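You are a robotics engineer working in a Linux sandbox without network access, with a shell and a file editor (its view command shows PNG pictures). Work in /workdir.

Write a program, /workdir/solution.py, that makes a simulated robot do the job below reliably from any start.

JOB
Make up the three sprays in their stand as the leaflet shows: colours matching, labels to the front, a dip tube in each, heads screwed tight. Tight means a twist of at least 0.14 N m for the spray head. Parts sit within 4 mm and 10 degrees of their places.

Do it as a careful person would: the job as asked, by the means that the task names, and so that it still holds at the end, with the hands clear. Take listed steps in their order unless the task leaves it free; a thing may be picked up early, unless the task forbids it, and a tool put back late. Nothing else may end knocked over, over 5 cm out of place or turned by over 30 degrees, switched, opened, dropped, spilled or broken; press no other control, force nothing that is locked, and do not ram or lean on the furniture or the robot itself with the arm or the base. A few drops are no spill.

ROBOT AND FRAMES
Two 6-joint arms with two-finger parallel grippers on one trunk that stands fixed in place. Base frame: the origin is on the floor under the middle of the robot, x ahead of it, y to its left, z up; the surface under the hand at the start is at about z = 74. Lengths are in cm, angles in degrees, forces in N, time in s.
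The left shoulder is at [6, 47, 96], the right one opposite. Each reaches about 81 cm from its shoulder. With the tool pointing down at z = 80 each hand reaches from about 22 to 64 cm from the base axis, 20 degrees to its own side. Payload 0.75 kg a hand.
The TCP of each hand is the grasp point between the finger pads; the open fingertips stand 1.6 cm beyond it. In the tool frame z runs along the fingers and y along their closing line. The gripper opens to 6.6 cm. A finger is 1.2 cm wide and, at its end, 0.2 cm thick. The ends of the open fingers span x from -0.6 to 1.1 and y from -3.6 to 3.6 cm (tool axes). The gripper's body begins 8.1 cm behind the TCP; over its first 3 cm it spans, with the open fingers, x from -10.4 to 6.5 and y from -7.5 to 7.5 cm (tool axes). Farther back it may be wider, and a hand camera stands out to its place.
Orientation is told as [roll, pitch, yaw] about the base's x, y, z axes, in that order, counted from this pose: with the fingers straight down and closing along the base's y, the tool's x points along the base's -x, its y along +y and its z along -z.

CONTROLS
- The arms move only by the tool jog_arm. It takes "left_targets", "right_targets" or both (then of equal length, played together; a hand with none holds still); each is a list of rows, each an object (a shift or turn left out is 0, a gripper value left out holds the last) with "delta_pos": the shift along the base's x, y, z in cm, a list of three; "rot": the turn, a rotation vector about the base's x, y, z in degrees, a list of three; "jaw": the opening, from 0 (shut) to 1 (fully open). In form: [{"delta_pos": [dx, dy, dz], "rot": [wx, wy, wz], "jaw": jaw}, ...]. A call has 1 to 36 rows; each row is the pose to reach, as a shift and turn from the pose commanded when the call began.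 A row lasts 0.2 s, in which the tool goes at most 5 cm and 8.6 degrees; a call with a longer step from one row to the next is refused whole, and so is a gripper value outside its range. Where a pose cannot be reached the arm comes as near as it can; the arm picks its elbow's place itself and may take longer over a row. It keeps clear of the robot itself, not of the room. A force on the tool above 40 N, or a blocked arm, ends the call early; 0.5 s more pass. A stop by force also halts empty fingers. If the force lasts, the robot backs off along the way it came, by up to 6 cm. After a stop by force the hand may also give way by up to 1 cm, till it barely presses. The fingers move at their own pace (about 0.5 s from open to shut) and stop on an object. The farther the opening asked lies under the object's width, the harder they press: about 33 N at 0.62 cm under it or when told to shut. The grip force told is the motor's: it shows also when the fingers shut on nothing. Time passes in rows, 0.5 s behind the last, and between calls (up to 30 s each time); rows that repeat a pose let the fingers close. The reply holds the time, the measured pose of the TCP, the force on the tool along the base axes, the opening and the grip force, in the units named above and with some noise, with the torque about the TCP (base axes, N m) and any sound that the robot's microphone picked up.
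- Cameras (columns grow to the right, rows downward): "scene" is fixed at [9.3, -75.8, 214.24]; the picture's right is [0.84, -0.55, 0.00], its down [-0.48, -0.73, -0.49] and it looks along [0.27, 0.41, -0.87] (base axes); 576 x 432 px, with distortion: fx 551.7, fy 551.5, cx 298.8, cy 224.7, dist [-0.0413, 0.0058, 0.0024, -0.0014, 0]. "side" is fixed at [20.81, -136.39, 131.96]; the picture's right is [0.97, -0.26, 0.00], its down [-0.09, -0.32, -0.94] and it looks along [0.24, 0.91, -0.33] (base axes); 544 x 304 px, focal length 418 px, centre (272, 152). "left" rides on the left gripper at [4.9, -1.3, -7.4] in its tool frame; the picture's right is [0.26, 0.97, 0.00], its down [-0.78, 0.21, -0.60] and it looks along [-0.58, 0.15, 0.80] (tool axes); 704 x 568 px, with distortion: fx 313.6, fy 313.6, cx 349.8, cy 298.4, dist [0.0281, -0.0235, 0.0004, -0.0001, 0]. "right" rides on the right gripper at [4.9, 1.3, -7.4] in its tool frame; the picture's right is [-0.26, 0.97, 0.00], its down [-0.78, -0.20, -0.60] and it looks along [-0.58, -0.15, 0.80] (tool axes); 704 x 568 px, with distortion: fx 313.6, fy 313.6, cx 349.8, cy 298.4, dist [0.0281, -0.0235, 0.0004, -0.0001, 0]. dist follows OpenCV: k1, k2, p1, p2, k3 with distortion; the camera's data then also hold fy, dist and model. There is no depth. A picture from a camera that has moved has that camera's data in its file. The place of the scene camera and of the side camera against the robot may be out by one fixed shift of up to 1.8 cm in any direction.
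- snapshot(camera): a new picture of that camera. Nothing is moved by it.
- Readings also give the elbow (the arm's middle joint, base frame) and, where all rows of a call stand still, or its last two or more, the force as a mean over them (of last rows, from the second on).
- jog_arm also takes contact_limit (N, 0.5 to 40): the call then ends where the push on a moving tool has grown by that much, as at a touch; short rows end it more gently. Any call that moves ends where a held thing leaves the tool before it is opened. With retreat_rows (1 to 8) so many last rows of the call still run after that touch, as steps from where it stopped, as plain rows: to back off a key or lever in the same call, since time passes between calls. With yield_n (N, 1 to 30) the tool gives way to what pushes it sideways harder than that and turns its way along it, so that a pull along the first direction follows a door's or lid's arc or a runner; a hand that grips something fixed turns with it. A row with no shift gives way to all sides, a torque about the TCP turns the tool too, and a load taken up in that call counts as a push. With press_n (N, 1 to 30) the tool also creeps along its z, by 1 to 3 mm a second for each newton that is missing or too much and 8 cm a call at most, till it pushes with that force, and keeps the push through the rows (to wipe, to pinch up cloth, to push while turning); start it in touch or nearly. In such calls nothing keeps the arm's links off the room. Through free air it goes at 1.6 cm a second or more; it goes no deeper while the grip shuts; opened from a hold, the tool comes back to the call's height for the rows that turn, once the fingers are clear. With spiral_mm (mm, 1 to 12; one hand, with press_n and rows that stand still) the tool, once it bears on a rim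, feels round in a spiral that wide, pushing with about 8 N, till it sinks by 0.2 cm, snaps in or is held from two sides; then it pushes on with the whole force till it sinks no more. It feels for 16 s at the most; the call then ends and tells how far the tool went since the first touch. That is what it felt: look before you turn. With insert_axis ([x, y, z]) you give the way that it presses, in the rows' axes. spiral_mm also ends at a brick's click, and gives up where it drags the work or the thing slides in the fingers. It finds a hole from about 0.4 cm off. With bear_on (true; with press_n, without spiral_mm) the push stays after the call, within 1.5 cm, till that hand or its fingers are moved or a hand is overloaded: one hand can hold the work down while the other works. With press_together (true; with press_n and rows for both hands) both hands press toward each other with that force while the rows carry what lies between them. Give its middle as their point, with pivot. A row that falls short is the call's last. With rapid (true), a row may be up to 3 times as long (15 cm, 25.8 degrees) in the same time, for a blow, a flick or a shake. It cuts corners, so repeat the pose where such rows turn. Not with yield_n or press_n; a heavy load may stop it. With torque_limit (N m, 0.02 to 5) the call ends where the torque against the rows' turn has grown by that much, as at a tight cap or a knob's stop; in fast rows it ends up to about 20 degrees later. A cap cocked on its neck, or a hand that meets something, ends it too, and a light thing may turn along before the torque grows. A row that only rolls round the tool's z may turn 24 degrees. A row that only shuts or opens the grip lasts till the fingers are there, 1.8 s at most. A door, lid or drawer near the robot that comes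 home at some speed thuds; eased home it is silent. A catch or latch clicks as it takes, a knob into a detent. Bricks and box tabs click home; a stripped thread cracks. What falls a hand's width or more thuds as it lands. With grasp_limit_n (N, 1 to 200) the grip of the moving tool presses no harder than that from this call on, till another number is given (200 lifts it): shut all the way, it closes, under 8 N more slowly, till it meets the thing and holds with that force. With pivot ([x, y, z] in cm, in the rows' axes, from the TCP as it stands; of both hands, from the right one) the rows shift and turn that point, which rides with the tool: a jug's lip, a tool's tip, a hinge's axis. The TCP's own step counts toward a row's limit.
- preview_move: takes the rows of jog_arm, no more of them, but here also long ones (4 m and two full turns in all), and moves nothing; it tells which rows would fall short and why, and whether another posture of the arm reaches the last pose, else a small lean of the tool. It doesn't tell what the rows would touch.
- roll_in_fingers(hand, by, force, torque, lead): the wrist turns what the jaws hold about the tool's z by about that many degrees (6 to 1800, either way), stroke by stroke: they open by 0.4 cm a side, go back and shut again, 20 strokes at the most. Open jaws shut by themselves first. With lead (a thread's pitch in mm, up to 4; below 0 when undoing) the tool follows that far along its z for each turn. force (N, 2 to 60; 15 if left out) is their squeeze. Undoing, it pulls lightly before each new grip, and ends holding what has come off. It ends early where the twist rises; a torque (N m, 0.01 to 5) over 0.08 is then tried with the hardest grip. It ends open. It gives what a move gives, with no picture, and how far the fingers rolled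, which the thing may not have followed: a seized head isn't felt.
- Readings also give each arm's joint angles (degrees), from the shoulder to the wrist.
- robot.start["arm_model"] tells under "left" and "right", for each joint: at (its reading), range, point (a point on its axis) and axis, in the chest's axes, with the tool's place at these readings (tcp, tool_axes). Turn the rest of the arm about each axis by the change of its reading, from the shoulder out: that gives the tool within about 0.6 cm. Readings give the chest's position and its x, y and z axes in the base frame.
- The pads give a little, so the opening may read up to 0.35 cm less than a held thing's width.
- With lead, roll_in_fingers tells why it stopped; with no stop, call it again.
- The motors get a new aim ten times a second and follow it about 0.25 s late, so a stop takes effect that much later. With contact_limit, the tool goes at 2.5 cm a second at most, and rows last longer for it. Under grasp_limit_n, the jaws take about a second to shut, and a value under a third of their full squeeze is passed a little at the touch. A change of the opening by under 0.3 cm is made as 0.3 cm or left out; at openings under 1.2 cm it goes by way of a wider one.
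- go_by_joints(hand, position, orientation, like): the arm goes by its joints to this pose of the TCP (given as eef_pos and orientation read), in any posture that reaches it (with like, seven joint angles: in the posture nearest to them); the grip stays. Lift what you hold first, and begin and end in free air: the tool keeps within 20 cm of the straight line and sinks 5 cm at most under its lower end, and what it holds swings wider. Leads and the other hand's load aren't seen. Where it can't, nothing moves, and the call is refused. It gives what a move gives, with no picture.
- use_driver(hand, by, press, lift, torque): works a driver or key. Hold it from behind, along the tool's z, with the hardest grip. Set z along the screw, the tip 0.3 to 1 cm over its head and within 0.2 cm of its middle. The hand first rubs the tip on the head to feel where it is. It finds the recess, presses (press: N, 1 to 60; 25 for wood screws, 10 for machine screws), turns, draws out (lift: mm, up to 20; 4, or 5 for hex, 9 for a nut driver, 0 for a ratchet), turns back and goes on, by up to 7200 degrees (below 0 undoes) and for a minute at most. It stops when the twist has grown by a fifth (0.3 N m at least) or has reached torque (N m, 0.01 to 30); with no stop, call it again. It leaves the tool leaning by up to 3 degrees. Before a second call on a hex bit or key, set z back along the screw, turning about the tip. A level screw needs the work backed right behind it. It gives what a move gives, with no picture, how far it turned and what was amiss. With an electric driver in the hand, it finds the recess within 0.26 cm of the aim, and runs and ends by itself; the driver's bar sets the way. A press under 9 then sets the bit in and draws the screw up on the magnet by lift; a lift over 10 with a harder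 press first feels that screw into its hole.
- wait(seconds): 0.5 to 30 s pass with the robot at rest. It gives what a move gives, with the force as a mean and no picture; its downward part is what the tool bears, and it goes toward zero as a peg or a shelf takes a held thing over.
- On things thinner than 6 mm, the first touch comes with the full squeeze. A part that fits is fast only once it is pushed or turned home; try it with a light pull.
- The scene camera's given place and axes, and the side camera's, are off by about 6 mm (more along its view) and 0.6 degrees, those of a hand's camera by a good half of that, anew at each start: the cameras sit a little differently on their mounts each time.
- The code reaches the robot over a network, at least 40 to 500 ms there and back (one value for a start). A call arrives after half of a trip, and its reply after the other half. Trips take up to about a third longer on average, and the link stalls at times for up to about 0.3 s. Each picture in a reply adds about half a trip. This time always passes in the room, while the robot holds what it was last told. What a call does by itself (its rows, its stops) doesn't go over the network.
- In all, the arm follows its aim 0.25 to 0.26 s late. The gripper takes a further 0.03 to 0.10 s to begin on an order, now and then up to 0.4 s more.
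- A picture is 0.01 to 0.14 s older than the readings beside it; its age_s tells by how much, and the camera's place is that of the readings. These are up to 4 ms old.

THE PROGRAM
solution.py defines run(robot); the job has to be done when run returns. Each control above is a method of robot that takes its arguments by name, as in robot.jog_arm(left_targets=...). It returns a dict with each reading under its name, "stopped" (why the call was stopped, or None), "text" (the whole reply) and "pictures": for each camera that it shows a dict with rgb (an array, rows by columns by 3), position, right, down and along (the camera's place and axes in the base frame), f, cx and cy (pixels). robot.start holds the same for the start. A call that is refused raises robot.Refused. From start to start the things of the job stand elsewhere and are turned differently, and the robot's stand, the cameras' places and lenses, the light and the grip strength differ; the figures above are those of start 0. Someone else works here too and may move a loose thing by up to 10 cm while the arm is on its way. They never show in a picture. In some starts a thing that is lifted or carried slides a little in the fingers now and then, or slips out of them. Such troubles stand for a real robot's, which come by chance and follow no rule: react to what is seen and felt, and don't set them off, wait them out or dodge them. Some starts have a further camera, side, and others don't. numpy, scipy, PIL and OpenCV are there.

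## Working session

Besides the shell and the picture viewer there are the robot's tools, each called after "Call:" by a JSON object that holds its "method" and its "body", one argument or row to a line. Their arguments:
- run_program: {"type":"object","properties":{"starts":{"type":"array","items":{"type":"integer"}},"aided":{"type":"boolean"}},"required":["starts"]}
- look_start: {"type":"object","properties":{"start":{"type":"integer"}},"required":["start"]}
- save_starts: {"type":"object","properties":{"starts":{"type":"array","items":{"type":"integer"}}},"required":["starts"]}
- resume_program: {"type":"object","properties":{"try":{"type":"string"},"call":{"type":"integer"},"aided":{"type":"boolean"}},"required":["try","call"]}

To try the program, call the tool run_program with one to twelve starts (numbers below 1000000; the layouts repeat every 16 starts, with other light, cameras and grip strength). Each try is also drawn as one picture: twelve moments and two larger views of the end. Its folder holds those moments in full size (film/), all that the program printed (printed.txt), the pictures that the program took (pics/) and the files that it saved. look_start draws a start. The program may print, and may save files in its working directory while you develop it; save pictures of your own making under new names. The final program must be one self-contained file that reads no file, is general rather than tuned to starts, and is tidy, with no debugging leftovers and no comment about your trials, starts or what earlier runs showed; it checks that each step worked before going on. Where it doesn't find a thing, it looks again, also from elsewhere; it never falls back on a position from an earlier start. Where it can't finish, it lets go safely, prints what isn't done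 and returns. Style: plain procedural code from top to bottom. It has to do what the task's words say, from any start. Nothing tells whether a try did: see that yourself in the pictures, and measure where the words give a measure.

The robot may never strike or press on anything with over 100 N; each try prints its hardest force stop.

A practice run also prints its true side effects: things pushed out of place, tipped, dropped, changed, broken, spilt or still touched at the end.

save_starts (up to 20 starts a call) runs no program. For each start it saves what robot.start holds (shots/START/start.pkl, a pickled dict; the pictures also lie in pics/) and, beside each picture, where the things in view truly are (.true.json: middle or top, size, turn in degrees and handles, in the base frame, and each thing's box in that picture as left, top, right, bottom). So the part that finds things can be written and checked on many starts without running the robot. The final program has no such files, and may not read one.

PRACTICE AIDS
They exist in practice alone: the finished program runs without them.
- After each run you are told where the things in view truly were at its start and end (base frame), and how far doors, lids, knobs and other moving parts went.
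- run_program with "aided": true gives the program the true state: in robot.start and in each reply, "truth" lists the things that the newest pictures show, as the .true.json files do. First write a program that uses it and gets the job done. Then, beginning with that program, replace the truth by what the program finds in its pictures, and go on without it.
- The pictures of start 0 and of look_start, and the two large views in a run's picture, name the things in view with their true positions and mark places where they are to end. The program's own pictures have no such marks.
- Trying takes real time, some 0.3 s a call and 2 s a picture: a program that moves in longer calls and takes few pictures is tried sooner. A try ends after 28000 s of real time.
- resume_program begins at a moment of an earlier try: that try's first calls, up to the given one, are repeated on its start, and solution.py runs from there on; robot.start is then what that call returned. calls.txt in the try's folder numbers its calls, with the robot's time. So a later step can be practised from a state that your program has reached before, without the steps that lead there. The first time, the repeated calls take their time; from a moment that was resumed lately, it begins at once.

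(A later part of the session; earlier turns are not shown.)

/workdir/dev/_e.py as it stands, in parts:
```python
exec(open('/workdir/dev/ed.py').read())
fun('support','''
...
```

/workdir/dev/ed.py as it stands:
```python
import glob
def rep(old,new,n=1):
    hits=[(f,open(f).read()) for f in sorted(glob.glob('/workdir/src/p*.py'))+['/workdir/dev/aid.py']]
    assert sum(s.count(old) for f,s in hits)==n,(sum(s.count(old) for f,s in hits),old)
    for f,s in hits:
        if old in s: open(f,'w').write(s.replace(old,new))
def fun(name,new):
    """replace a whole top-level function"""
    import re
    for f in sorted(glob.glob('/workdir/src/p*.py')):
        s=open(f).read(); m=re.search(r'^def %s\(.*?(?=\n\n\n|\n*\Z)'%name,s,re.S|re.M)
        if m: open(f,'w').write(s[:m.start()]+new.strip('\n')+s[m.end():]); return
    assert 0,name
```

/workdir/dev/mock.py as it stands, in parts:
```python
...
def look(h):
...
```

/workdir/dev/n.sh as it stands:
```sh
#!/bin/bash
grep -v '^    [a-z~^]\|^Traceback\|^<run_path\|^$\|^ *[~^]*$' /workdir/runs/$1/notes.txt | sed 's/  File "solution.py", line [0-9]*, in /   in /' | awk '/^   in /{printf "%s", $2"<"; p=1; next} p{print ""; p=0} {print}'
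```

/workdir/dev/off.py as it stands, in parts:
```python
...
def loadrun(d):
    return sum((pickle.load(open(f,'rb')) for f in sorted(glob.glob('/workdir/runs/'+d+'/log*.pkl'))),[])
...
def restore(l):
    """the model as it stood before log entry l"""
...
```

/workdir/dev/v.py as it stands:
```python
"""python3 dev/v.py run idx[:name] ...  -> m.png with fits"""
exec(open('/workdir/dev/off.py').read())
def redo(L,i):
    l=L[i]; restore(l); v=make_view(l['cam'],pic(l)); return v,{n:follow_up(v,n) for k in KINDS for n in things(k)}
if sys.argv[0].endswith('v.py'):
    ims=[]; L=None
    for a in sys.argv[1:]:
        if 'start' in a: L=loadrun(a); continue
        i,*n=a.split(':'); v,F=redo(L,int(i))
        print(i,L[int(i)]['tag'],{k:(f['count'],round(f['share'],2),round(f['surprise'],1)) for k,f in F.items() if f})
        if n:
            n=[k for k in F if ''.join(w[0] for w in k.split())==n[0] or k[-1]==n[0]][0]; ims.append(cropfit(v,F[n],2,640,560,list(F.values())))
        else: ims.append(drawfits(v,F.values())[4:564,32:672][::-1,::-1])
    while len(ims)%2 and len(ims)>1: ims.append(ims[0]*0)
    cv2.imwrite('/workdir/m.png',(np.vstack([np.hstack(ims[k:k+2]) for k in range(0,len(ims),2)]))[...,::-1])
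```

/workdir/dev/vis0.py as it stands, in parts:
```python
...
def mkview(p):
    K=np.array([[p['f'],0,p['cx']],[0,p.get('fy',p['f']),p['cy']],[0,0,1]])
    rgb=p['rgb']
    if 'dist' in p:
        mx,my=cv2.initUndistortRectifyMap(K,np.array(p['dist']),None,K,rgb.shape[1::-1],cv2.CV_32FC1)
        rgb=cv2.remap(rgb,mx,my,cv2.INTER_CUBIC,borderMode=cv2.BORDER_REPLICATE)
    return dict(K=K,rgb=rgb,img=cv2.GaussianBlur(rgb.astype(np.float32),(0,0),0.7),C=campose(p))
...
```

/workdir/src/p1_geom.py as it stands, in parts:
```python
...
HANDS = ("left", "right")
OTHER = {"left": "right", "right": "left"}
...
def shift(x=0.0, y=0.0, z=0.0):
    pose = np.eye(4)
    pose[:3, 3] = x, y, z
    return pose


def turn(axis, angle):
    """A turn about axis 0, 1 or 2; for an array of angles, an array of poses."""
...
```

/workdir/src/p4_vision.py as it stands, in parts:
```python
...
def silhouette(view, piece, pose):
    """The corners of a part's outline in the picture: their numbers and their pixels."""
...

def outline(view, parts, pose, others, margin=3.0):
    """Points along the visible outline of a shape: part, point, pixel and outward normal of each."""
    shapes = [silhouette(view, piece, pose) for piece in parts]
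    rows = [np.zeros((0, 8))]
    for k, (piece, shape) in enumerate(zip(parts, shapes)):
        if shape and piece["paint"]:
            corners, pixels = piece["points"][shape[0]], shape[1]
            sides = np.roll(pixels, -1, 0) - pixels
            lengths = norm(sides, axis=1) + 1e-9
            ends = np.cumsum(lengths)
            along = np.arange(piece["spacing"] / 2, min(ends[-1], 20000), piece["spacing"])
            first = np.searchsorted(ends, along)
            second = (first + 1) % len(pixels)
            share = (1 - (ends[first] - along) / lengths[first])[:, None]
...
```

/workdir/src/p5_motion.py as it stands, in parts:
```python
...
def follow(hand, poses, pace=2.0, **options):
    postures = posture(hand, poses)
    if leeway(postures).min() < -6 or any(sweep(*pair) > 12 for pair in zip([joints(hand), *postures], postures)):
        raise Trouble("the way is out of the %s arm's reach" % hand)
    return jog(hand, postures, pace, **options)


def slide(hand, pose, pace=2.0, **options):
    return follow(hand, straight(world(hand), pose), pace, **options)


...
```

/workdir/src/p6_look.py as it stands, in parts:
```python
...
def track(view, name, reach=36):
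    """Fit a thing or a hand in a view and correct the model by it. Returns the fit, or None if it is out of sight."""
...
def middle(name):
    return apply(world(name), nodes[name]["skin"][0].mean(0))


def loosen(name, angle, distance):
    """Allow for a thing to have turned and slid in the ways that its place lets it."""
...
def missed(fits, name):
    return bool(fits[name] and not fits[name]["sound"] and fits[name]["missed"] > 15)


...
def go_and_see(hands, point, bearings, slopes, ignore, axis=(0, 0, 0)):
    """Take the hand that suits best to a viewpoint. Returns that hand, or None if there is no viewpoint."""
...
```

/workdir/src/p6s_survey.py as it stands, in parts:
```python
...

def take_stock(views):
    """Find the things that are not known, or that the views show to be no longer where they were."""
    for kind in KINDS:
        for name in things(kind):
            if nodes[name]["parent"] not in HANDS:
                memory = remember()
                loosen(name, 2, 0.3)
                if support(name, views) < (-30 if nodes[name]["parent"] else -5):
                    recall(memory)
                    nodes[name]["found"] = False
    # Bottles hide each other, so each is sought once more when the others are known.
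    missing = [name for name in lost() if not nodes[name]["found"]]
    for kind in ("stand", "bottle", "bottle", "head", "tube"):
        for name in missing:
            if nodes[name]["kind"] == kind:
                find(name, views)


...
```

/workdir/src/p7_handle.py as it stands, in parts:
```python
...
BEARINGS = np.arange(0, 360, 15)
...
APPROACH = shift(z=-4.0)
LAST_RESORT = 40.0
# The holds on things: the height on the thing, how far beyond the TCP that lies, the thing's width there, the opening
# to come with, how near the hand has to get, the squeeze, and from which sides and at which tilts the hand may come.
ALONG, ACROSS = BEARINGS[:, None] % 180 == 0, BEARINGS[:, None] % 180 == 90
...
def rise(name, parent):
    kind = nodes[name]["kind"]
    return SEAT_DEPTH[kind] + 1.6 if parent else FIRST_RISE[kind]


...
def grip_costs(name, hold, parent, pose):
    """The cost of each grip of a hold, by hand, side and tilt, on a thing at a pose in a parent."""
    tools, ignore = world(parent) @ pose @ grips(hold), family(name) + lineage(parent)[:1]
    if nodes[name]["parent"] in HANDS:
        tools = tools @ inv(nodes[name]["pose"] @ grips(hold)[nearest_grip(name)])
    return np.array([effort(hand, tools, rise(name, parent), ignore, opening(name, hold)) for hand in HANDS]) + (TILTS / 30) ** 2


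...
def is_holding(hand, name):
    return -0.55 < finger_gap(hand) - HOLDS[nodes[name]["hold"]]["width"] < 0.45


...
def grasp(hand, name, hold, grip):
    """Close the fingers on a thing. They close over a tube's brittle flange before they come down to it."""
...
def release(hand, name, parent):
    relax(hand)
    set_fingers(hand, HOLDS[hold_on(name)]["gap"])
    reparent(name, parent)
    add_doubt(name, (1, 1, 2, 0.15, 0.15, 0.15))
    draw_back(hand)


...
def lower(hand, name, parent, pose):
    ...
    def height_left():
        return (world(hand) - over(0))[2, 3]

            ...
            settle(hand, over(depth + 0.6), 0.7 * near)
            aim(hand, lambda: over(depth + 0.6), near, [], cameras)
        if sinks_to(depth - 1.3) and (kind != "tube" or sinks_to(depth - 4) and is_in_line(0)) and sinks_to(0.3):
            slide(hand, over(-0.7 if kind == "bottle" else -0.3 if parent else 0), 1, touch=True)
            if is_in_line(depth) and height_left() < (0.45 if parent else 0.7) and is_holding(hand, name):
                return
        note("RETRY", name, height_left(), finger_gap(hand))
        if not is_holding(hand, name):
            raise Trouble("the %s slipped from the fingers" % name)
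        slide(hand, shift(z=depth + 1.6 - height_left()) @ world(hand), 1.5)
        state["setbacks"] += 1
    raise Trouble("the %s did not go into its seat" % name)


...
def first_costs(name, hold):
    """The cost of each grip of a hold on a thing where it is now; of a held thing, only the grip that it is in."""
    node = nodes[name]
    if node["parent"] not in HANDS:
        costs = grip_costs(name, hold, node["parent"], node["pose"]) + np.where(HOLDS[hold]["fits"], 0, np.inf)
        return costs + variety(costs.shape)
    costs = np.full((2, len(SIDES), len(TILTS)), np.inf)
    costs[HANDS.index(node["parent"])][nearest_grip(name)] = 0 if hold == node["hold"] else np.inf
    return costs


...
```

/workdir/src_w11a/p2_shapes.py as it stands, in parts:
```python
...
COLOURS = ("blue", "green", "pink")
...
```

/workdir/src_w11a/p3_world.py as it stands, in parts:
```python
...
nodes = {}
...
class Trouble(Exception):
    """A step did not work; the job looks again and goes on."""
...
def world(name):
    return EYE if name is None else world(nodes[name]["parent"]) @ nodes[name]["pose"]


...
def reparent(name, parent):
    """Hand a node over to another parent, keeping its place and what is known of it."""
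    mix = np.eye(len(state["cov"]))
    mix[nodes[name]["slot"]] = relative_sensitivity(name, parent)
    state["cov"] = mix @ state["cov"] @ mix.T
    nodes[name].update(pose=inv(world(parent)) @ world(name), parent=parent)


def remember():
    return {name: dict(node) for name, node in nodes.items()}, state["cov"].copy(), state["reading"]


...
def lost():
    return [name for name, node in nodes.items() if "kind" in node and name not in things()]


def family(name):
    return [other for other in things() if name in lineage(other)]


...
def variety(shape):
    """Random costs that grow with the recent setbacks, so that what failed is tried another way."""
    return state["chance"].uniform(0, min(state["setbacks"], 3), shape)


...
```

```bash
cd /workdir && dev/n.sh 025_start141 | grep -v '^   #' | cut -c1-220 | sed -n 1,140p
```

```text
c27 t46 pull right 1 8 [42.43 -6.24] to [28.9  -9.86] yaw -95 cost 8.1 left 0.4 tilt 8
c30 t82 TROUBLE the stand is not where it was
work<next_step<draw_stand_closer<pull<grasp<aim<
c61 t141 pull left 0 5 [36.62 -8.3 ] to [33.04 -9.74] yaw -71 cost 4.4 left 0.0 tilt 0
c74 t168 pulled [-0.72 -0.93  0.  ] [11.4, -8.8, -10.3] 5.06 None
c75 t170 pulled [ 0.74 -0.05  0.  ] [-8.2, 25.0, -2.7] 4.95 None
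c81 t178 carry pink bottle left bottle to None [40.  2.] cost 6.8 tilt 8
c106 t233 lowered pink bottle [ 0.41  0.04  0.23 -0.11 -0.01 -0.09] True
        true [40.1, 2.2, 81.1] y76.0 t0 z[74.0, 88.2] | est-true [-0.07 -0.31 -0.09] y-0.8 t0.4
c111 t241 placed pink bottle [ 0.34  0.02  0.16 -0.11 -0.04 -0.  ]
        true [40.0, 2.2, 81.1] y76.0 t0 z[74.0, 88.2] | est-true [ 0.05 -0.32 -0.  ] y-0.8 t0.3
c111 t241 carry pink bottle right bottle to stand [11.2  0. ] cost 1.2 tilt 15
c126 t275 TROUBLE the stand is not where it was
work<next_step<carry<place<place<lower<
c143 t303 carry pink bottle right bottle to stand [11.2  0. ] cost 0.8 tilt 15
c147 t310 TROUBLE the stand is not where it was
work<next_step<carry<place<place<lower<
c164 t339 carry pink bottle right bottle to stand [11.2  0. ] cost 0.8 tilt 15
c168 t346 TROUBLE the stand is not where it was
work<next_step<carry<place<place<lower<
c185 t373 carry pink bottle right bottle to stand [11.2  0. ] cost 0.8 tilt 15
c206 t406 lowered pink bottle [-0.21 -0.12  0.07 -0.03  0.07 -0.16] True
        true [35.7, -19.9, 82.3] y-70.0 t0 z[75.2, 89.4] | est-true [-0.21 -0.3  -0.16] y-1.8 t0.2
c211 t413 placed pink bottle [ 0.12 -0.01  0.36 -0.04  0.09 -0.01]
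        true [35.7, -19.9, 82.3] y-70.0 t0 z[75.2, 89.4] | est-true [-0.23 -0.32 -0.01] y-1.5 t0.2
c211 t413 carry green bottle left bottle to stand [0. 0.] cost 3.0 tilt 22
c245 t474 lowered green bottle [ 0.15  0.15  0.07  0.18  0.14 -0.04] True
        true [32.2, -9.5, 82.3] y-72.0 t1 z[75.2, 89.5] | est-true [-0.1  -0.26 -0.04] y0.2 t0.3
c250 t481 placed green bottle [-0.02  0.05  0.12  0.07  0.06  0.  ]
        true [32.1, -9.4, 82.3] y-71.0 t0 z[75.2, 89.4] | est-true [-0.09 -0.26  0.01] y-0.7 t0.1
c250 t481 carry blue bottle left bottle to stand [-11.2   0. ] cost 0.0 tilt 0
c281 t538 lowered blue bottle [ 0.35 -0.45 -0.34  0.23 -0.03 -0.  ] True
        true [28.4, 1.1, 82.3] y-70.0 t1 z[75.2, 89.5] | est-true [-0.   -0.27  0.01] y-2.2 t0.6
c286 t546 placed blue bottle [ 0.05  0.07  0.46  0.07 -0.04 -0.  ]
        true [28.4, 1.2, 82.3] y-70.0 t0 z[75.2, 89.4] | est-true [-0.01 -0.28  0.01] y-1.4 t0.2
c286 t546 carry dip tube 1 left tube to blue bottle [0. 0.] cost 7.1 tilt -8
c306 t590 TROUBLE STAGED dip tube 1 at [49.2   6.98]
work<next_step<carry<place<
    STAGED.append(name); stage(hand,name)
stage<
c332 t635 placed dip tube 1 surveyed [47.23  8.69 75.19] lean 85
        true [50.9, 7.1, 74.8] y-118.0 t86 z[73.0, 76.5] | est-true [ 0.09 -0.54 -0.03] y-0.9 t84.9
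c332 t635 carry dip tube 2 left tube to blue bottle [0. 0.] cost 7.4 tilt -8
c370 t708 lowered dip tube 2 [ 0.13 -0.   -0.38  0.04 -0.01  9.52] True
        true [28.5, 1.2, 92.9] y38.0 t0 z[85.7, 100.1] | est-true [-0.06 -0.29 -0.03] y-4.3 t0.1
c376 t717 lowered dip tube 2 [-0.27 -0.08 -0.2  -0.   -0.19 -0.19] True
        true [28.4, 1.1, 83.2] y39.0 t0 z[76.0, 90.4] | est-true [ 0.07 -0.32 -0.05] y-5.0 t0.2
c381 t725 placed dip tube 2 [ 0.12  0.01 -0.22 -0.01 -0.08 -0.  ]
        true [28.4, 1.1, 83.4] y37.0 t0 z[76.2, 90.6] | est-true [ 0.04 -0.26 -0.06] y-3.0 t0.1
c381 t725 carry dip tube 2 right tube to pink bottle [0. 0.] cost 1.2 tilt 8
c409 t783 lowered dip tube 2 [-0.22 -0.06 -0.27  0.06  0.    9.08] True
        true [35.7, -20.0, 92.5] y-69.0 t0 z[85.3, 99.7] | est-true [-0.26 -0.36 -0.09] y-2.9 t0.0
c413 t789 lowered dip tube 2 [ 0.11  0.15 -0.04 -0.03 -0.08 -0.15] True
        true [35.6, -19.9, 83.3] y-69.0 t0 z[76.1, 90.5] | est-true [-0.27 -0.42 -0.11] y-2.6 t0.3
c418 t796 placed dip tube 2 [ 0.12 -0.01 -0.27 -0.01 -0.09 -0.  ]
        true [35.5, -19.9, 83.4] y-69.0 t0 z[76.2, 90.6] | est-true [-0.17 -0.42 -0.07] y-2.8 t0.3
c418 t796 carry dip tube 3 left tube to blue bottle [0. 0.] cost 7.1 tilt 8
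c446 t849 lowered dip tube 3 [-0.45 -0.06 -0.24 -0.03 -0.04  9.52] True
        true [28.4, 1.2, 92.9] y25.0 t0 z[85.7, 100.1] | est-true [-0.03 -0.32 -0.04] y8.8 t0.5
c450 t856 lowered dip tube 3 [ 0.01 -0.02  0.29  0.13  0.15 -0.16] True
        true [28.4, 1.4, 83.3] y25.0 t0 z[76.1, 90.5] | est-true [ 0.05 -0.31 -0.13] y9.2 t0.0
c455 t863 placed dip tube 3 [-0.09  0.04  0.26  0.04  0.07 -0.  ]
        true [28.4, 1.3, 83.4] y30.0 t0 z[76.2, 90.6] | est-true [ 0.02 -0.3  -0.07] y4.2 t0.1
c455 t863 carry dip tube 3 right tube to green bottle [0. 0.] cost 1.1 tilt -15
c480 t911 lowered dip tube 3 [ 0.01  0.11 -0.04 -0.1   0.01  9.09] True
        true [32.0, -9.2, 92.5] y-76.0 t1 z[85.3, 99.7] | est-true [-0.05 -0.48 -0.09] y4.3 t0.4
c484 t917 lowered dip tube 3 [ 0.35 -0.05  0.16  0.21  0.18 -0.13] True
        true [32.2, -9.5, 83.3] y-76.0 t0 z[76.1, 90.5] | est-true [-0.   -0.38 -0.12] y4.6 t0.6
c489 t924 placed dip tube 3 [-0.07  0.19 -0.21  0.13  0.06  0.  ]
        true [32.2, -9.5, 83.4] y-76.0 t0 z[76.2, 90.6] | est-true [-0.09 -0.35 -0.09] y4.2 t0.4
c489 t924 carry dip tube 1 left tube to blue bottle [0. 0.] cost 20.0 tilt -45
c537 t1005 lowered dip tube 1 [ 0.26 -0.08  0.33  0.01  0.1   9.42] True
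        true [28.4, 1.3, 92.8] y-20.0 t0 z[85.6, 100.0] | est-true [ 0.07 -0.31 -0.04] y-6.1 t0.2
c543 t1014 lowered dip tube 1 [-0.62  0.09  0.12 -0.09 -0.21  0.02] True
        true [28.3, 1.2, 83.4] y-20.0 t0 z[76.2, 90.6] | est-true [ 0.01 -0.36 -0.05] y-6.3 t0.7
c548 t1022 placed dip tube 1 [ 0.11 -0.03  0.01 -0.04 -0.08  0.01]
        true [28.4, 1.2, 83.4] y-20.0 t0 z[76.2, 90.6] | est-true [-0.04 -0.35 -0.07] y-6.5 t0.1
c548 t1022 carry pink head right head to pink bottle [0. 0.] cost 0.5 tilt 0
c565 t1056 TROUBLE STAGED pink head at [ 45.73 -19.83]
work<next_step<carry<place<
    STAGED.append(name); stage(hand,name)
stage<
c593 t1103 placed pink head surveyed [ 45.87 -21.85  75.63] lean 94
        true [45.4, -21.0, 75.8] y-18.0 t95 z[73.3, 78.3] | est-true [-0.2  -0.47 -0.1 ] y-1.3 t94.4
c593 t1103 carry pink head right collar to pink bottle [0. 0.] cost 35.8 tilt 60
c640 t1182 lowered pink head [ 0.01  0.09  0.81  0.15 -0.2   0.13] True
        true [36.0, -20.5, 92.2] y99.0 t1 z[88.6, 95.7] | est-true [-0.27 -0.42  0.02] y-0.1 t0.1
c645 t1190 placed pink head [ 0.16 -0.03  1.53 -0.03  0.12  0.03]
        true [35.7, -20.8, 92.1] y100.0 t0 z[88.6, 95.6] | est-true [-0.25 -0.35  0.03] y-0.3 t0.2
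c645 t1190 carry pink head right head to pink bottle [0. 0.] cost 0.4 tilt 0
c666 t1232 TROUBLE the pink bottle is not where it was
next_step<carry<place<place<lower<aim<
c683 t1263 carry pink head right head to pink bottle [0. 0.] cost 0.0 tilt 0
c712 t1306 lowered pink head [ 0.39 -0.18  0.01 -0.02  0.19  0.05] True
        true [35.4, -19.1, 92.1] y-66.0 t0 z[88.6, 95.6] | est-true [-0.24 -0.3   0.05] y-0.9 t0.5
c714 t1316 stroke pink head 52 z 88.70 0.06 
c726 t1342 stroke pink head 229 z 88.53 0.1 
c737 t1366 stroke pink head 410 z 88.26 0.09 
c748 t1391 stroke pink head 590 z 88.05 0.1 
c761 t1415 stroke pink head 676 z 87.87 0.06 
c762 t1415 STOP stopped in row 19 (right hand): the torque grew by the amount asked; the commanded pose is now the measured one
c762 t1421 stroke pink head 730 z 87.85 -0.01 stopped in row 19 (right hand): the torque grew by the amoun
c767 t1428 placed pink head [ 0.46 -0.12 -2.53 -0.03 -0.    0.12] True False False
        true [35.3, -19.0, 91.3] y-73.0 t0 z[87.8, 94.8] | est-true [-0.19 -0.46  0.13] y-1.4 t0.4
c767 t1428 carry green head right head to None [ 48. -22.] cost 10.0 tilt 15
c783 t1469 TROUBLE STAGED green head at [ 45.53 -14.21]
work<next_step<carry<place<
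    STAGED.append(name); stage(hand,name)
stage<
c811 t1516 placed green head surveyed [ 47.44 -15.74  75.51] lean 97
        true [48.3, -15.4, 75.6] y152.0 t98 z[73.4, 77.9] | est-true [-0.14 -0.59 -0.05] y-0.8 t97.1
c811 t1516 carry green head right collar to None [ 50. -13.] cost 39.3 tilt 90
c838 t1563 lowered green head [-0.12 -0.07  0.12 -0.13 -0.23 -0.16] True
        true [51.2, -15.7, 75.6] y-179.0 t97 z[73.4, 77.8] | est-true [-0.24 -0.65  0.03] y-0.9 t95.1
c843 t1570 placed green head [ 0.06  0.05  0.34 -0.21 -0.26 -0.1 ]
        true [51.2, -15.7, 75.6] y-179.0 t98 z[73.4, 77.9] | est-true [-0.16 -0.71  0.07] y-1.1 t94.9
c843 t1570 carry green head right collar to green bottle [0. 0.] cost 22.0 tilt -60
c872 t1615 gap 4.37 [ 0.37 -0.52  0.06 -0.32 -0.13  0.1 ]
c872 t1615 TROUBLE the fingers did not close on the green head
work<next_step<carry<pick<grasp<
c901 t1664 placed green head surveyed [ 51.17 -18.53  75.56] lean 95
        true [52.4, -17.9, 75.6] y-175.0 t98 z[73.4, 77.9] | est-true [-0.48 -0.45 -0.01] y-1.5 t95.4
c901 t1664 carry green head right collar to green bottle [0. 0.] cost 23.4 tilt -60
c917 t1688 TROUBLE there is no room for the right hand
next_step<carry<pick<grasp<aim<settle<
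c946 t1737 placed green head surveyed [ 53.08 -19.97  75.49] lean 97
        true [53.9, -19.0, 75.6] y-168.0 t98 z[73.4, 77.9] | est-true [-0.1  -0.69 -0.07] y-0.4 t97.1
c946 t1737 carry green head right collar to green bottle [0. 0.] cost 34.7 tilt -75
c980 t1797 lowered green head [-0.    0.13  0.2   0.01  0.07  0.16] True
        true [31.8, -8.5, 92.1] y-66.0 t1 z[88.6, 95.6] | est-true [-0.1  -0.43  0.14] y-1.3 t0.2
c985 t1804 placed green head [ 0.05  0.06 -0.4  -0.04 -0.09  0.02]
        true [31.6, -8.5, 92.1] y-68.0 t0 z[88.6, 95.6] | est-true [-0.08 -0.44  0.01] y0.1 t0.3
c994 t1830 stroke green head 215 z 88.49 0.09 
c1005 t1855 stroke green head 396 z 88.36 0.08 
c1017 t1881 stroke green head 574 z 88.08 0.08 
c1028 t1904 stroke green head 676 z 87.99 0.04 
c1029 t1904 STOP stopped in row 18 (right hand): the torque grew by the amount asked; the commanded pose is now the measured one
c1029 t1910 stroke green head 730 z 87.90 0.03 stopped in row 18 (right hand): the torque grew by the amoun
c1034 t1916 placed green head [ 0.57 -0.21 -4.66  0.01  0.    0.04] True False False
        true [31.8, -8.4, 91.3] y-76.0 t0 z[87.8, 94.8] | est-true [-0.09 -0.45  0.04] y-0.6 t0.4
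```

```bash
cd /workdir && for s in 136 137 138 141 142 144 145 146 148; do echo == $s; dev/n.sh 025_start$s | grep -A14 'placed .* head \[' | grep -A12 'carry .* head right head to .* bottle' | grep -m2 -A1 ' pick:\|carry' | cut -c1-200 | head -6; done; dev/n.sh 025_start141 | sed -n '/^c111 t241 carry/,/^c206/p' | cut -c1-220
```

```text
== 136
c610 t840 carry pink head right head to pink bottle [0. 0.] cost 0.3 tilt 0
   #167 c614 r aim<grasp<pick: s(175 0.98 0.9) gb(45 0.95 0.4) pb(14 1.00 0.2) gh(58 1.00 0.6) ph(118 0.99 1.5) dt3(53 1.00 0.7)
--
   #169 c623 r pick: s(167 0.98 0.8) gb(43 0.92 0.3) pb(15 0.42 0.3) gh(61 1.00 0.3) ph(136 0.88 1.3) dt3(61 1.00 0.3)
   #170 c626 r lower<place<place: s(103 0.74 0.6) bb(18 0.85 0.5) gh(83 0.99 0.4) ph(136 0.91 0.5) dt1(21 0.95 0.3)
== 137
c823 t1405 carry blue head right head to blue bottle [0. 0.] cost 0.2 tilt 0
   #221 c827 r aim<grasp<pick: s(117 0.94 0.2) bb(12 1.00 0.3) gb(33 0.89 0.3) bh(117 0.98 1.4) dt1(55 0.99 0.3)
--
   #223 c835 r pick: s(104 0.95 0.4) bb(15 0.28 0.1) gb(41 0.94 0.4) bh(139 0.93 1.1) dt1(59 0.99 0.3)
   #224 c838 r lower<place<place: s(103 0.72 0.4) bh(123 0.89 1.6) gh(33 0.97 0.4)
== 138
c805 t1042 carry green head right head to green bottle [0. 0.] cost 1.7 tilt 0
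   #217 c809 r aim<grasp<pick: s(131 0.94 0.3) bb(20 0.86 0.3) bh(58 0.96 0.4) gh(112 0.99 1.0) ph(54 0.96 0.2) dt1(52 0.93 0.4)
--
   #219 c818 r pick: s(122 0.93 0.8) bb(21 0.90 0.3) bh(20 0.97 0.2) gh(150 0.76 1.0) dt1(48 0.87 0.1)
   #220 c821 r lower<place<place: s(106 0.87 0.2) gh(151 0.88 0.5) ph(105 0.91 0.3)
== 141
c645 t1190 carry pink head right head to pink bottle [0. 0.] cost 0.4 tilt 0
   #183 c649 r aim<grasp<pick: s(147 0.71 0.4) bb(27 0.97 0.3) gb(28 0.93 0.2) ph(120 0.97 0.7) dt1(22 0.95 0.4) dt3(16 0.97 0.3)
--
   #185 c658 r pick: s(80 0.77 0.0) bb(16 0.93 0.1) ph(166 0.91 1.8)
   #186 c661 r lower<place<place: s(67 0.93 0.2) bh(31 1.00 0.2) ph(168 0.88 0.8)
== 142
c838 t1334 carry green head right head to green bottle [0. 0.] cost 0.3 tilt 0
   #229 c842 r aim<grasp<pick: s(130 0.91 0.3) bb(43 0.98 0.5) pb(12 0.92 0.1) bh(58 0.99 1.2) gh(115 0.98 1.9) ph(77 0.98 0.5)
--
   #232 c853 r pick: s(120 0.93 0.4) bb(47 0.95 0.2) bh(38 0.93 0.4) gh(146 0.87 2.7) ph(84 0.97 0.6)
   #233 c856 r lower<place<place: s(102 0.90 0.7) gh(148 0.87 0.9) ph(101 0.98 0.9)
== 144
c595 t889 carry pink head right head to pink bottle [0. 0.] cost 0.0 tilt 0
   #163 c599 r aim<grasp<pick: s(263 0.92 0.7) gb(33 0.96 0.5) gh(70 1.00 0.3) ph(119 1.00 1.3) dt1(45 1.00 0.3)
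--
   #165 c606 r pick: s(270 0.96 0.6) gb(40 0.99 0.2) pb(12 1.00 0.3) gh(71 1.00 0.5) ph(49 0.09 0.5) dt1(46 0.99 0.3)
c607 t906 STOP stopped in row 1 (right hand): the held thing left the tool; the commanded pose is now the measured one
== 145
c827 t1234 carry green head right head to green bottle [0. 0.] cost 0.0 tilt 0
   #215 c830 r aim<grasp<pick: bh(68 0.97 0.3) gh(153 0.98 0.5)
--
   #217 c837 r pick: bh(77 0.98 0.2) gh(180 0.89 1.0)
c842 t1254 TROUBLE STAGED green head at [ 44.33 -14.23]
== 146
c661 t1007 carry pink head right head to pink bottle [0. 0.] cost 0.0 tilt 0
   #178 c665 r aim<grasp<pick: s(275 0.91 0.8) gb(34 0.92 0.4) pb(12 1.00 0.4) ph(112 0.99 1.0) dt1(44 1.00 0.4)
--
   #180 c673 r pick: s(263 0.91 1.3) gb(39 0.93 0.5) pb(12 0.19 0.0) ph(152 0.88 0.9) dt1(46 1.00 0.1)
   #181 c676 r lower<place<place: s(91 0.72 0.5) ph(150 0.90 0.7) dt3(21 0.95 0.8)
== 148
c608 t1040 carry green head right head to green bottle [0. 0.] cost 1.6 tilt 0
   #162 c611 r aim<grasp<pick: s(70 0.93 0.6) bh(23 1.00 0.3) gh(147 0.99 0.4) ph(86 0.95 0.5)
--
   #164 c618 r pick: s(78 0.85 0.7) bh(36 0.98 0.4) gh(195 0.90 1.1) ph(100 0.96 0.6)
--
c111 t241 carry pink bottle right bottle to stand [11.2  0. ] cost 1.2 tilt 15
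   #31 c115 r aim<grasp<pick: s(130 0.94 0.5) bb(102 0.89 0.7) pb(56 1.00 0.7)
   #32 c119 r aim<grasp<pick: s(143 0.95 0.8) bb(84 0.76 0.3) pb(77 1.00 0.5)
   #33 c123 r pick: s(28 1.00 0.2) bb(109 0.86 0.4) pb(56 0.96 0.7) dt1(22 0.93 0.3)
   #34 c126 r lower<place<place: s(135 0.55 0.3) pb(56 0.90 0.4) gh(70 0.99 0.4) ph(56 0.99 0.4)
c126 t275 TROUBLE the stand is not where it was
work<next_step<carry<place<place<lower<
   #35 c129 r get_clear: s(136 0.55 0.4) pb(56 0.90 0.3) gh(70 0.99 0.2) ph(56 1.00 0.2)
c143 t303 carry pink bottle right bottle to stand [11.2  0. ] cost 0.8 tilt 15
   #41 c147 r lower<place<place: s(150 0.53 0.3) pb(56 0.91 0.2) gh(67 0.97 0.7) ph(52 1.00 0.6)
c147 t310 TROUBLE the stand is not where it was
work<next_step<carry<place<place<lower<
   #42 c150 r get_clear: s(150 0.53 0.3) pb(55 0.90 0.1) gh(67 0.99 0.3) ph(52 1.00 0.4)
c164 t339 carry pink bottle right bottle to stand [11.2  0. ] cost 0.8 tilt 15
   #48 c168 r lower<place<place: s(152 0.55 0.4) pb(52 0.93 0.2) gh(65 1.00 0.9) ph(53 0.96 0.4)
c168 t346 TROUBLE the stand is not where it was
work<next_step<carry<place<place<lower<
   #49 c171 r get_clear: s(152 0.55 0.4) pb(50 0.95 0.3) gh(65 1.00 0.5) ph(53 0.96 0.3)
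c185 t373 carry pink bottle right bottle to stand [11.2  0. ] cost 0.8 tilt 15
   #55 c189 r lower<place<place: s(151 0.56 0.3) pb(50 0.96 0.3) gh(66 1.00 0.8) ph(53 0.98 0.5)
   #56 c192 l aim<lower<place<place: s(143 0.78 0.6) pb(48 0.99 0.7) bh(12 1.00 0.3) gh(40 0.99 0.3) ph(8 0.93 0.1)
   #57 c194 r aim<lower<place<place: s(153 0.57 0.2) pb(55 0.91 0.4) gh(66 1.00 0.4) ph(53 1.00 0.4)
   #58 c197 l aim<lower<place<place: s(140 0.76 0.4) pb(40 0.99 0.7) bh(12 1.00 0.1) gh(37 0.97 0.1) ph(8 0.93 0.0)
   #59 c199 r aim<lower<place<place: s(145 0.57 1.1) pb(55 0.91 0.2) gh(66 0.97 0.8) ph(49 0.98 0.4)
   #60 c204 l is_in_line<lower<place<place: s(143 0.78 0.4) pb(14 0.98 0.1) gh(45 0.99 0.3) ph(9 0.94 0.0)
   #61 c206 r is_in_line<lower<place<place: s(162 0.63 0.5) pb(52 0.94 0.3) gh(60 0.98 0.3) ph(16 0.96 0.3)
c206 t406 lowered pink bottle [-0.21 -0.12  0.07 -0.03  0.07 -0.16] True
```

```bash
cd /workdir && python3 dev/v.py 025_start141 34:s 56:s 2>&1 | tail -3
```

```text
34 lower<place<place {'stand': (135, np.float64(0.55), 0.3), 'pink bottle': (56, np.float64(0.9), 0.4), 'green head': (70, np.float64(0.98), 0.4), 'pink head': (56, np.float64(0.99), 0.4)}
56 aim<lower<place<place {'stand': (143, np.float64(0.78), 0.6), 'pink bottle': (48, np.float64(0.98), 0.7), 'blue head': (12, np.float64(1.0), 0.3), 'green head': (40, np.float64(0.97), 0.4), 'pink head': (8, np.float64(0.93), 0.1)}
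```

View /workdir/m.png

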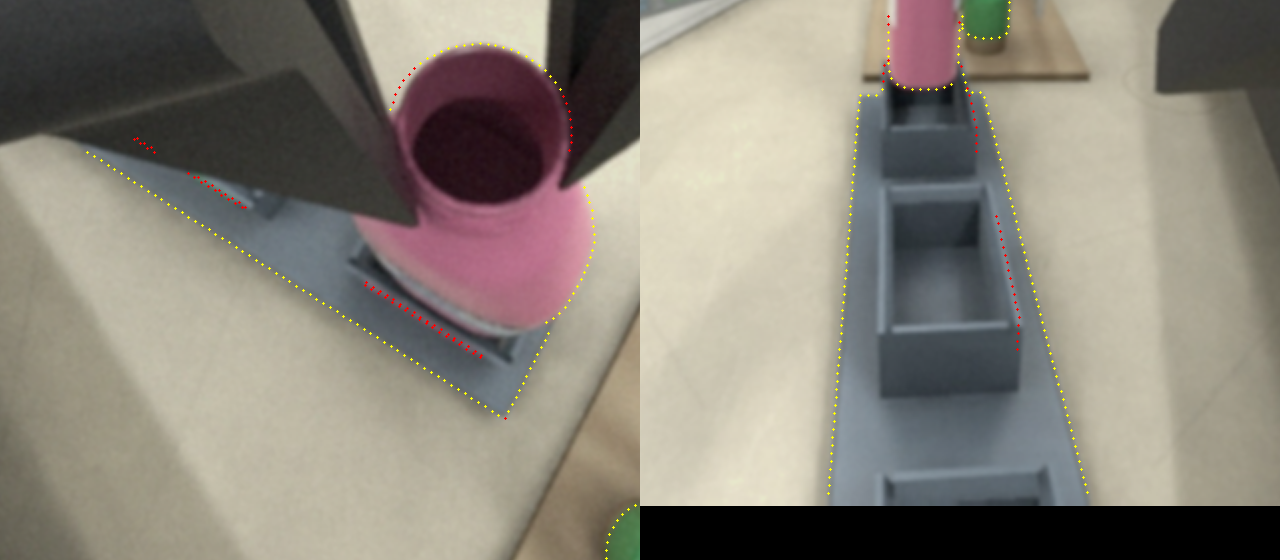

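```bash
cd /workdir && cat dev/off.py dev/v.py dev/rp.sh; cat > dev/pt.py <<'E'
exec(open('/workdir/dev/off.py').read())
import glob
R=[]
for r in sorted(glob.glob('/workdir/runs/024_*'))[:4]+['/workdir/runs/025_start141']:
    L=loadrun(r.split('/')[-1])
    for l in L[:-1]:
        if 'fits' not in l or 'stand' not in l['fits']: continue
        view=restore(l) 
        view=mkview(l) if 'mkview' in globals() else view
        f=track(view,'stand')
        if not f or f['surprise']>3: continue
        pose=inv(world(view['camera']))@world('stand')
        for k in (2,4,6):
            m=f['marks']['part']==k
            if m.sum()<4: continue
            sh=silhouette(view,nodes['stand']['parts'][k],pose); P_=np.float32(sh[1])
            R.append((2*cv2.contourArea(P_)/cv2.arcLength(P_,True),m.sum(),f['hits'][m].sum()))
R=np.array(R)
for a,b in zip([0,1,2,3,4,5,6,8,10,15],[1,2,3,4,5,6,8,10,15,99]):
    m=(R[:,0]>=a)&(R[:,0]<b); print(a,b,m.sum(),R[m,1].sum(),'%.2f'%(R[m,2].sum()/max(1,R[m,1].sum())))
E
```

```text
"""offline loading of the solution's parts"""
import sys,glob,pickle,os
sys.path.insert(0,'/workdir/dev')
from lm import mont
for f in sorted(glob.glob('/workdir/src/p*.py'))+['/workdir/dev/aid.py']: exec(compile(open(f).read(),f,'exec'),globals())
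class Fake:
    n=0
    class Refused(Exception): pass
    def __init__(s,start): s.start=start
def loadrun(d):
    return sum((pickle.load(open(f,'rb')) for f in sorted(glob.glob('/workdir/runs/'+d+'/log*.pkl'))),[])
def pic(l):
    p=dict(l['pic'])
    if 'jpg' in p: p['rgb']=np.ascontiguousarray(cv2.imdecode(p['jpg'],1)[...,::-1])
    return p
def beginlog(L):
    st=dict(L[0]['read']); st['pictures']={}
    base=L[0]['read']
    for h in HANDS:
        l=[l for l in L if l['cam']==h][0]; p=dict(l['pic'])
        Q=lambda r: np.array(r[h+'_joint angles'])[[0,1,3,4,5,6]]
        C=forward(h,Q(base))@inv(forward(h,Q(l['read'])))@camera_pose(p)
        p.update(position=C[:3,3],right=C[:3,0],down=C[:3,1],along=C[:3,2]); st['pictures'][h]=p
    begin(Fake(st))
_SH={}
def restore(l):
    """the model as it stood before log entry l"""
    M=l['model']; nodes.clear(); nodes.update({n:dict(d) for n,d in M['nodes'].items()}); state.update(setbacks=0); state.update(M.get('more',{}))
    state.update(robot=Fake(None),cov=M['cov'].copy(),slack=dict(M['slack']),chance=np.random.default_rng(0),truth=l.get('truth'))
    if 'read' in l: state['reading']=l['read']
    for n,d in nodes.items():
        if 'kind' in d:
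            k=d['kind'],d['colour']
            for q,v in dict(laid=0,turned=0.,way=1,tight=False,undone=False).items(): d.setdefault(q,v)
            if k not in _SH: p=shape_of(*k); _SH[k]=p,shape_balls(p),shape_skin(p[:-2 if k[0]=='tube' else None],d['paint'])
            d['parts'],d['balls'],d['skin']=_SH[k]
def drawfits(view,fs,sc=1,gain=1.2,polys=()):
    im=cv2.resize((255*np.clip(view['image']/255.,0,1)**(1/gain)).astype(np.uint8),None,fx=sc,fy=sc,interpolation=cv2.INTER_CUBIC)
    for p in polys: cv2.polylines(im,[np.int32((p+.5)*sc)],True,(0,255,255))
    for f in fs:
        if f is None: continue
        for p,g in zip(f['marks']['pixel'],f['hits']):
            p=(p+.5)*sc-.5; cv2.circle(im,(int(round(p[0])),int(round(p[1]))),1,(255,255,0) if g else (255,0,0),-1)
    return im
def cropfit(view,f,sc=2,w=400,h=400,fs=None):
    S=f['marks']['pixel']; c=((S.max(0)+S.min(0))/2).astype(int); im=np.pad(drawfits(view,fs or [f],sc),((h,h),(w,w),(0,0)))
    return im[sc*c[1]+h//2:sc*c[1]+h*3//2,sc*c[0]+w//2:sc*c[0]+w*3//2][::-1,::-1]
def addall():
    add_thing('stand','stand')
    for k,c in enumerate(COLOURS): add_thing(c+' bottle','bottle',c); add_thing(c+' head','head',c); add_thing('dip tube %d'%(k+1),'tube')
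"""python3 dev/v.py run idx[:name] ...  -> m.png with fits"""
exec(open('/workdir/dev/off.py').read())
def redo(L,i):
    l=L[i]; restore(l); v=make_view(l['cam'],pic(l)); return v,{n:follow_up(v,n) for k in KINDS for n in things(k)}
if sys.argv[0].endswith('v.py'):
    ims=[]; L=None
    for a in sys.argv[1:]:
        if 'start' in a: L=loadrun(a); continue
        i,*n=a.split(':'); v,F=redo(L,int(i))
        print(i,L[int(i)]['tag'],{k:(f['count'],round(f['share'],2),round(f['surprise'],1)) for k,f in F.items() if f})
        if n:
            n=[k for k in F if ''.join(w[0] for w in k.split())==n[0] or k[-1]==n[0]][0]; ims.append(cropfit(v,F[n],2,640,560,list(F.values())))
        else: ims.append(drawfits(v,F.values())[4:564,32:672][::-1,::-1])
    while len(ims)%2 and len(ims)>1: ims.append(ims[0]*0)
    cv2.imwrite('/workdir/m.png',(np.vstack([np.hstack(ims[k:k+2]) for k in range(0,len(ims),2)]))[...,::-1])
#!/bin/bash
cd /workdir; export OMP_NUM_THREADS=1 OPENBLAS_NUM_THREADS=1
R=($(cd runs; ls -d ${2:-021}_start*)); H=$((${#R[@]}/2))
python3 dev/rp.py /tmp/$1_a.pkl ${R[@]:0:$H} & python3 dev/rp.py /tmp/$1_b.pkl ${R[@]:$H}; wait
python3 - <<F
import pickle,numpy as np
np.set_printoptions(precision=2,suppress=True)
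R=pickle.load(open('/tmp/$1_a.pkl','rb'))+pickle.load(open('/tmp/$1_b.pkl','rb'))
for h in('bottle','body','tube','head'):
    S=[r for r in R if r[4]==h and np.isfinite(r[5][0])]; e=np.array([np.hypot(*r[5][:2]) for r in S]); z=np.array([r[5][2] for r in S])
    if S: print(h,len(S),'xy',np.percentile(e,[50,90,100]),'z',np.percentile(z,[0,10,50,90,100]),'yaw',np.percentile([abs(r[5][3])*1e3 for r in S],[50,90,97,100]),' '.join('%s:%d-%d(%.2f)'%(S[k][0][9:],S[k][1],S[k][2],e[k]) for k in np.argsort(-e)[:6]))
F
```

```bash
cd /workdir && sed -i "s/view=restore(l) /restore(l)/; s/view=mkview(l) if .*/view=make_view(l['cam'],pic(l))/" dev/pt.py && time python3 dev/pt.py
```

```text
0 1 37 682.0 0.00
1 2 268 5756.0 0.02
2 3 192 3588.0 0.27
3 4 138 2859.0 0.61
4 5 96 2488.0 0.74
5 6 53 903.0 0.57
6 8 52 970.0 0.52
8 10 13 446.0 0.70
10 15 27 828.0 0.54
15 99 25 424.0 1.00
real	1m16.979s
user	1m9.277s
sys	0m1.490s
```

```bash
cd /workdir && cp -r src src_w12a && cat > /tmp/e1.py <<'E'
exec(open('/workdir/dev/ed.py').read())
rep('''def outline(view, parts, pose, others, margin=3.0):''','''def is_sliver(polygon):
    """Whether a part shows too thin for its colour to be told."""
    return cv2.contourArea(np.float32(polygon)) < 1.5 * cv2.arcLength(np.float32(polygon), True)


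def outline(view, parts, pose, others, margin=3.0):''')
rep('''        if shape and piece["paint"]:''','''        if shape and piece["paint"] and not (piece["paint"] in COLOURS and is_sliver(shape[1])):''')
rep('''            if nodes[name]["parent"] not in HANDS:
                memory = remember()''','''            if nodes[name]["parent"] not in HANDS and not may_be_covered(name):
                memory = remember()''')
rep('''def take_stock(views):''','''def may_be_covered(name):
    """Whether a tube is in a bottle whose head is unaccounted for, and so may be on top of it."""
    parent = nodes[name]["parent"]
    return nodes[name]["kind"] == "tube" and parent is not None and nodes[parent]["colour"] + " head" in lost()


def take_stock(views):''')
fun('pick','''
def unthread(hand, name):
    """Turn a held head out of the thread that it has caught, and see from the side that its bottle stays behind."""
    bottle, seat, axis = nodes[name]["colour"] + " bottle", world(hand), shift(*world(name)[:3, 3])
    poses = [shift(z=0.4 + angle / UNTHREAD) @ axis @ turn(2, angle) @ inv(axis) @ seat for angle in np.linspace(0, UNTHREAD, 11)]
    follow(hand, np.array(poses), 0.5)
    loosen(bottle, 8, 0)
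    if go_and_see([OTHER[hand]], middle(bottle) + (0, 0, 4), BEARINGS, (10, 20, 30), family(bottle) + [name]) and missed(look(OTHER[hand]), bottle):
        slide(hand, shift(z=(seat - world(hand))[2, 3]) @ world(hand), 1, touch=True)
        release(hand, name, bottle)
        raise Trouble("the %s did not come off its bottle" % name)


def pick(hand, name, hold, grip):
    grasp(hand, name, hold, grip)
    parent = nodes[name]["parent"]
    height = world(hand)[2, 3] + rise(name, parent)
    reparent(name, hand)
    nodes[name].update(turned=0.0, way=1, tight=False)
    loosen(name, 1.5, 0.15)
    if hold == "head" and parent:
        unthread(hand, name)
    if slide(hand, shift(z=height - world(hand)[2, 3]) @ world(hand), 1.5) or not is_holding(hand, name):
        raise Trouble("the %s did not come up with the hand" % name)
    look(hand)
''')
rep('''            raise Trouble("the %s slipped from the fingers" % name)
''','''            raise Trouble("the %s slipped from the fingers" % name)
        if kind == "head" and parent and height_left() < 0.6:
            unthread(hand, name)
''')
rep('''LAST_RESORT = 40.0
''','''LAST_RESORT = 40.0
UNTHREAD = 50.0
''')
rep('''        return costs + variety(costs.shape)
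''','''        if hold == "head" and node["parent"]:
            costs += grip_costs(name, hold, node["parent"], node["pose"] @ turn(2, UNTHREAD))
        return costs + variety(costs.shape)
''')
E
python3 /tmp/e1.py && grep -c RETRY runs/02[1-5]_*/notes.txt | grep -v ':0'; grep -h -B3 'RETRY .* head' runs/0*/notes.txt | cut -c1-200 | head -40; cat dev/mock.py | head -80
```

```text
runs/021_start60/notes.txt:2
runs/021_start62/notes.txt:13
runs/021_start63/notes.txt:12
runs/021_start68/notes.txt:1
runs/021_start70/notes.txt:1
runs/021_start73/notes.txt:1
runs/021_start85/notes.txt:1
runs/021_start89/notes.txt:3
runs/022_start104/notes.txt:6
runs/022_start107/notes.txt:1
runs/022_start111/notes.txt:1
runs/023_start115/notes.txt:1
runs/023_start116/notes.txt:3
runs/023_start117/notes.txt:2
runs/023_start118/notes.txt:1
runs/023_start119/notes.txt:1
runs/023_start121/notes.txt:2
runs/023_start122/notes.txt:2
runs/024_start127/notes.txt:1
runs/025_start138/notes.txt:1
runs/025_start140/notes.txt:2
runs/025_start143/notes.txt:1
   #152 c566 r lower<place: s(106 0.83 0.8) bh(150 0.79 1.7)
c566 t819 lowered blue head [-0.31  0.25 -0.98  0.22 -0.2   0.51]
        true [37.4, -16.8, 92.6] y98.0 t2 z[88.9, 96.2] | est-true [1.12 0.03 0.  ] y0.5 t0.5
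c566 t819 RETRY blue head 0.5103633428080627 2.19
--
   #174 c677 r aim<lower<place: s(56 0.95 0.3) bh(175 0.82 0.5) gh(70 0.90 0.4) ph(72 0.83 0.2)
   #175 c680 l aim<lower<place: s(94 0.95 0.5) bb(59 0.79 0.6) gb(24 1.00 0.4) pb(17 0.94 0.4) bh(108 0.75 1.0) gh(86 0.86 0.4) ph(62 0.95 0.6)
   #176 c682 r aim<lower<place: s(57 0.96 0.6) bh(172 0.85 0.5) gh(85 0.83 0.3) ph(73 0.75 0.3)
c683 t1010 RETRY blue head 1.060914200312709 2.18
--
   #178 c689 r aim<lower<place: s(56 0.98 0.9) bh(172 0.79 1.4) gh(78 0.86 0.8) ph(70 0.85 0.3)
   #179 c694 l aim<lower<place: s(106 0.95 0.5) bb(59 0.80 0.3) gb(21 0.71 0.3) pb(20 1.00 0.0) bh(108 0.82 0.9) gh(102 0.88 0.4) ph(59 0.81 0.3)
   #180 c696 r aim<lower<place: s(59 1.00 0.7) bh(175 0.73 0.3) gh(78 0.89 0.2) ph(68 0.73 0.4)
c697 t1025 RETRY blue head 1.027722623526273 2.18
--
   #182 c703 r aim<lower<place: s(49 0.98 0.6) bh(174 0.84 1.3) gh(67 0.93 0.4) ph(71 0.85 0.4)
   #183 c706 l aim<lower<place: s(95 0.97 0.4) bb(59 0.79 0.2) gb(20 0.95 0.1) bh(109 0.77 1.1) gh(83 0.88 0.3) ph(76 0.91 0.3)
   #184 c708 r aim<lower<place: s(56 0.98 1.0) bh(173 0.84 0.4) gh(84 0.88 0.7) ph(72 0.81 0.3)
c709 t1038 RETRY blue head 1.0001930936716121 2.18
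--
   #195 c745 r aim<lower<place: s(56 0.98 0.1) bh(177 0.73 0.5) gh(62 0.97 0.3) ph(70 0.83 0.3)
   #196 c750 l aim<lower<place: s(78 0.83 0.3) bb(75 0.99 0.2) gb(54 0.69 0.2) pb(53 0.66 0.1) bh(76 0.94 0.3) gh(85 0.98 0.3) ph(77 0.91 0.4)
   #197 c752 r aim<lower<place: s(58 0.98 0.1) bh(173 0.82 0.5) gh(82 0.85 0.6) ph(68 0.77 0.4)
c753 t1107 RETRY blue head 1.0397610418417997 2.18
--
   #225 c866 r is_in_line<lower<place: s(88 0.82 1.0) bh(53 0.91 0.5) gh(63 0.95 0.6) ph(144 0.79 1.5)
c866 t1330 lowered pink head [-0.79 -0.05  0.05  0.03 -0.52  0.84] True
        true [33.7, -4.1, 92.9] y152.0 t0 z[89.4, 96.4] | est-true [-0.17  0.06  0.02] y0.4 t0.8
c866 t1330 RETRY pink head 0.838743487819869 2.21
--
   #203 c762 r is_in_line<lower<place<place: s(53 0.68 0.4) gb(99 0.93 1.2) pb(55 0.98 0.2) gh(97 0.59 0.7) dt2(31 0.76 0.1)
c762 t1003 lowered green head [-0.21  0.24  0.24  0.29 -0.36  0.81] True
        true [41.0, -9.4, 92.9] y90.0 t2 z[89.3, 96.5] | est-true [ 0.51 -0.25  0.01] y2.1 t0.6
c762 t1003 RETRY green head 0.8023018179170691 3.24
exec(open('/workdir/dev/off.py').read())
def setq(h,q):
    r=dict(state['reading']); r[h+'_joint angles']=[q[0],q[1],0,*q[2:]]; take_reading(r)
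def jog(hand,postures,pace=4.,gap=None,touch=False,first_rows=(),**o):
    P_=[joints(hand),*postures]; state['reading']=dict(state['reading']); state['reading']['time_s']+=.8+.2*sum(sweep(a,b) for a,b in zip(P_,P_[1:]))/pace/1.5
    if gap: state['reading'][hand+'_finger_gap']=gap
    if 'torque_limit' in o:
        n=held(hand); r0=wrist_room(hand,joints(hand))
        for q in postures:
            setq(hand,q)
            if nodes[n]['way']>0 and nodes[n]['turned']-wrist_room(hand,q)+r0>=735: return 'torque'
    setq(hand,postures[-1])
def set_fingers(hand,gap,force=200):
    state['reading']=dict(state['reading']); state['reading']['time_s']+=2
    if gap==0:
        n=sys._getframe(1).f_locals['name']; gap=HOLDS[nodes[n]['hold']]['width']
    state['reading'][hand+'_finger_gap']=gap
def look(h):
    state['reading']=dict(state['reading']); state['reading']['time_s']+=1.2; state['looks']+=1
    for n in things():
        if 'front' in nodes[n] and sys._getframe(1).f_code.co_name=='read_front': nodes[n]['front']+=1
    v=dict(hand=h,camera=h+' camera',lens=np.array([[313.6,0,349.8],[0,313.6,298.4],[0,0,1]]),image=np.zeros((568,704,1),np.uint8))
    def cnt(n): return len(outline(v,nodes[n]['parts'],inv(world(v['camera']))@world(n),screens(v,[n]))['slope'])
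    class Lazy(dict):
        def __missing__(s,n): s[n]=dict(sound=True,missed=0) if cnt(n)>=12 else None; return s[n]
    return Lazy()
def note(*a):
    if a[0] in('carry','pull','TROUBLE'): print('  t%.0f'%state['reading']['time_s'],*a)
if sys.argv[0].endswith('mock.py'):
  for k in map(int,sys.argv[1:]):
    restore(pickle.load(open('/workdir/dev/w_%d.pkl'%k,'rb'))); state['looks']=0; state['setbacks']=0; t0=time.time()
    print('== layout',k,'stand',world('stand')[:2,3],'%.0f'%heading(world('stand')[:3,0]),'over %.1f'%overreach(*stand_place()))
    try:
        for i in range(60):
            if not next_step(): break
    except Trouble as e: print('  TROUBLE',e); print(traceback.format_exc(limit=-4))
    print('  done t%.0f looks %d cpu %.0f over %.1f'%(state['reading']['time_s'],state['looks'],time.time()-t0,overreach(*stand_place())))
```

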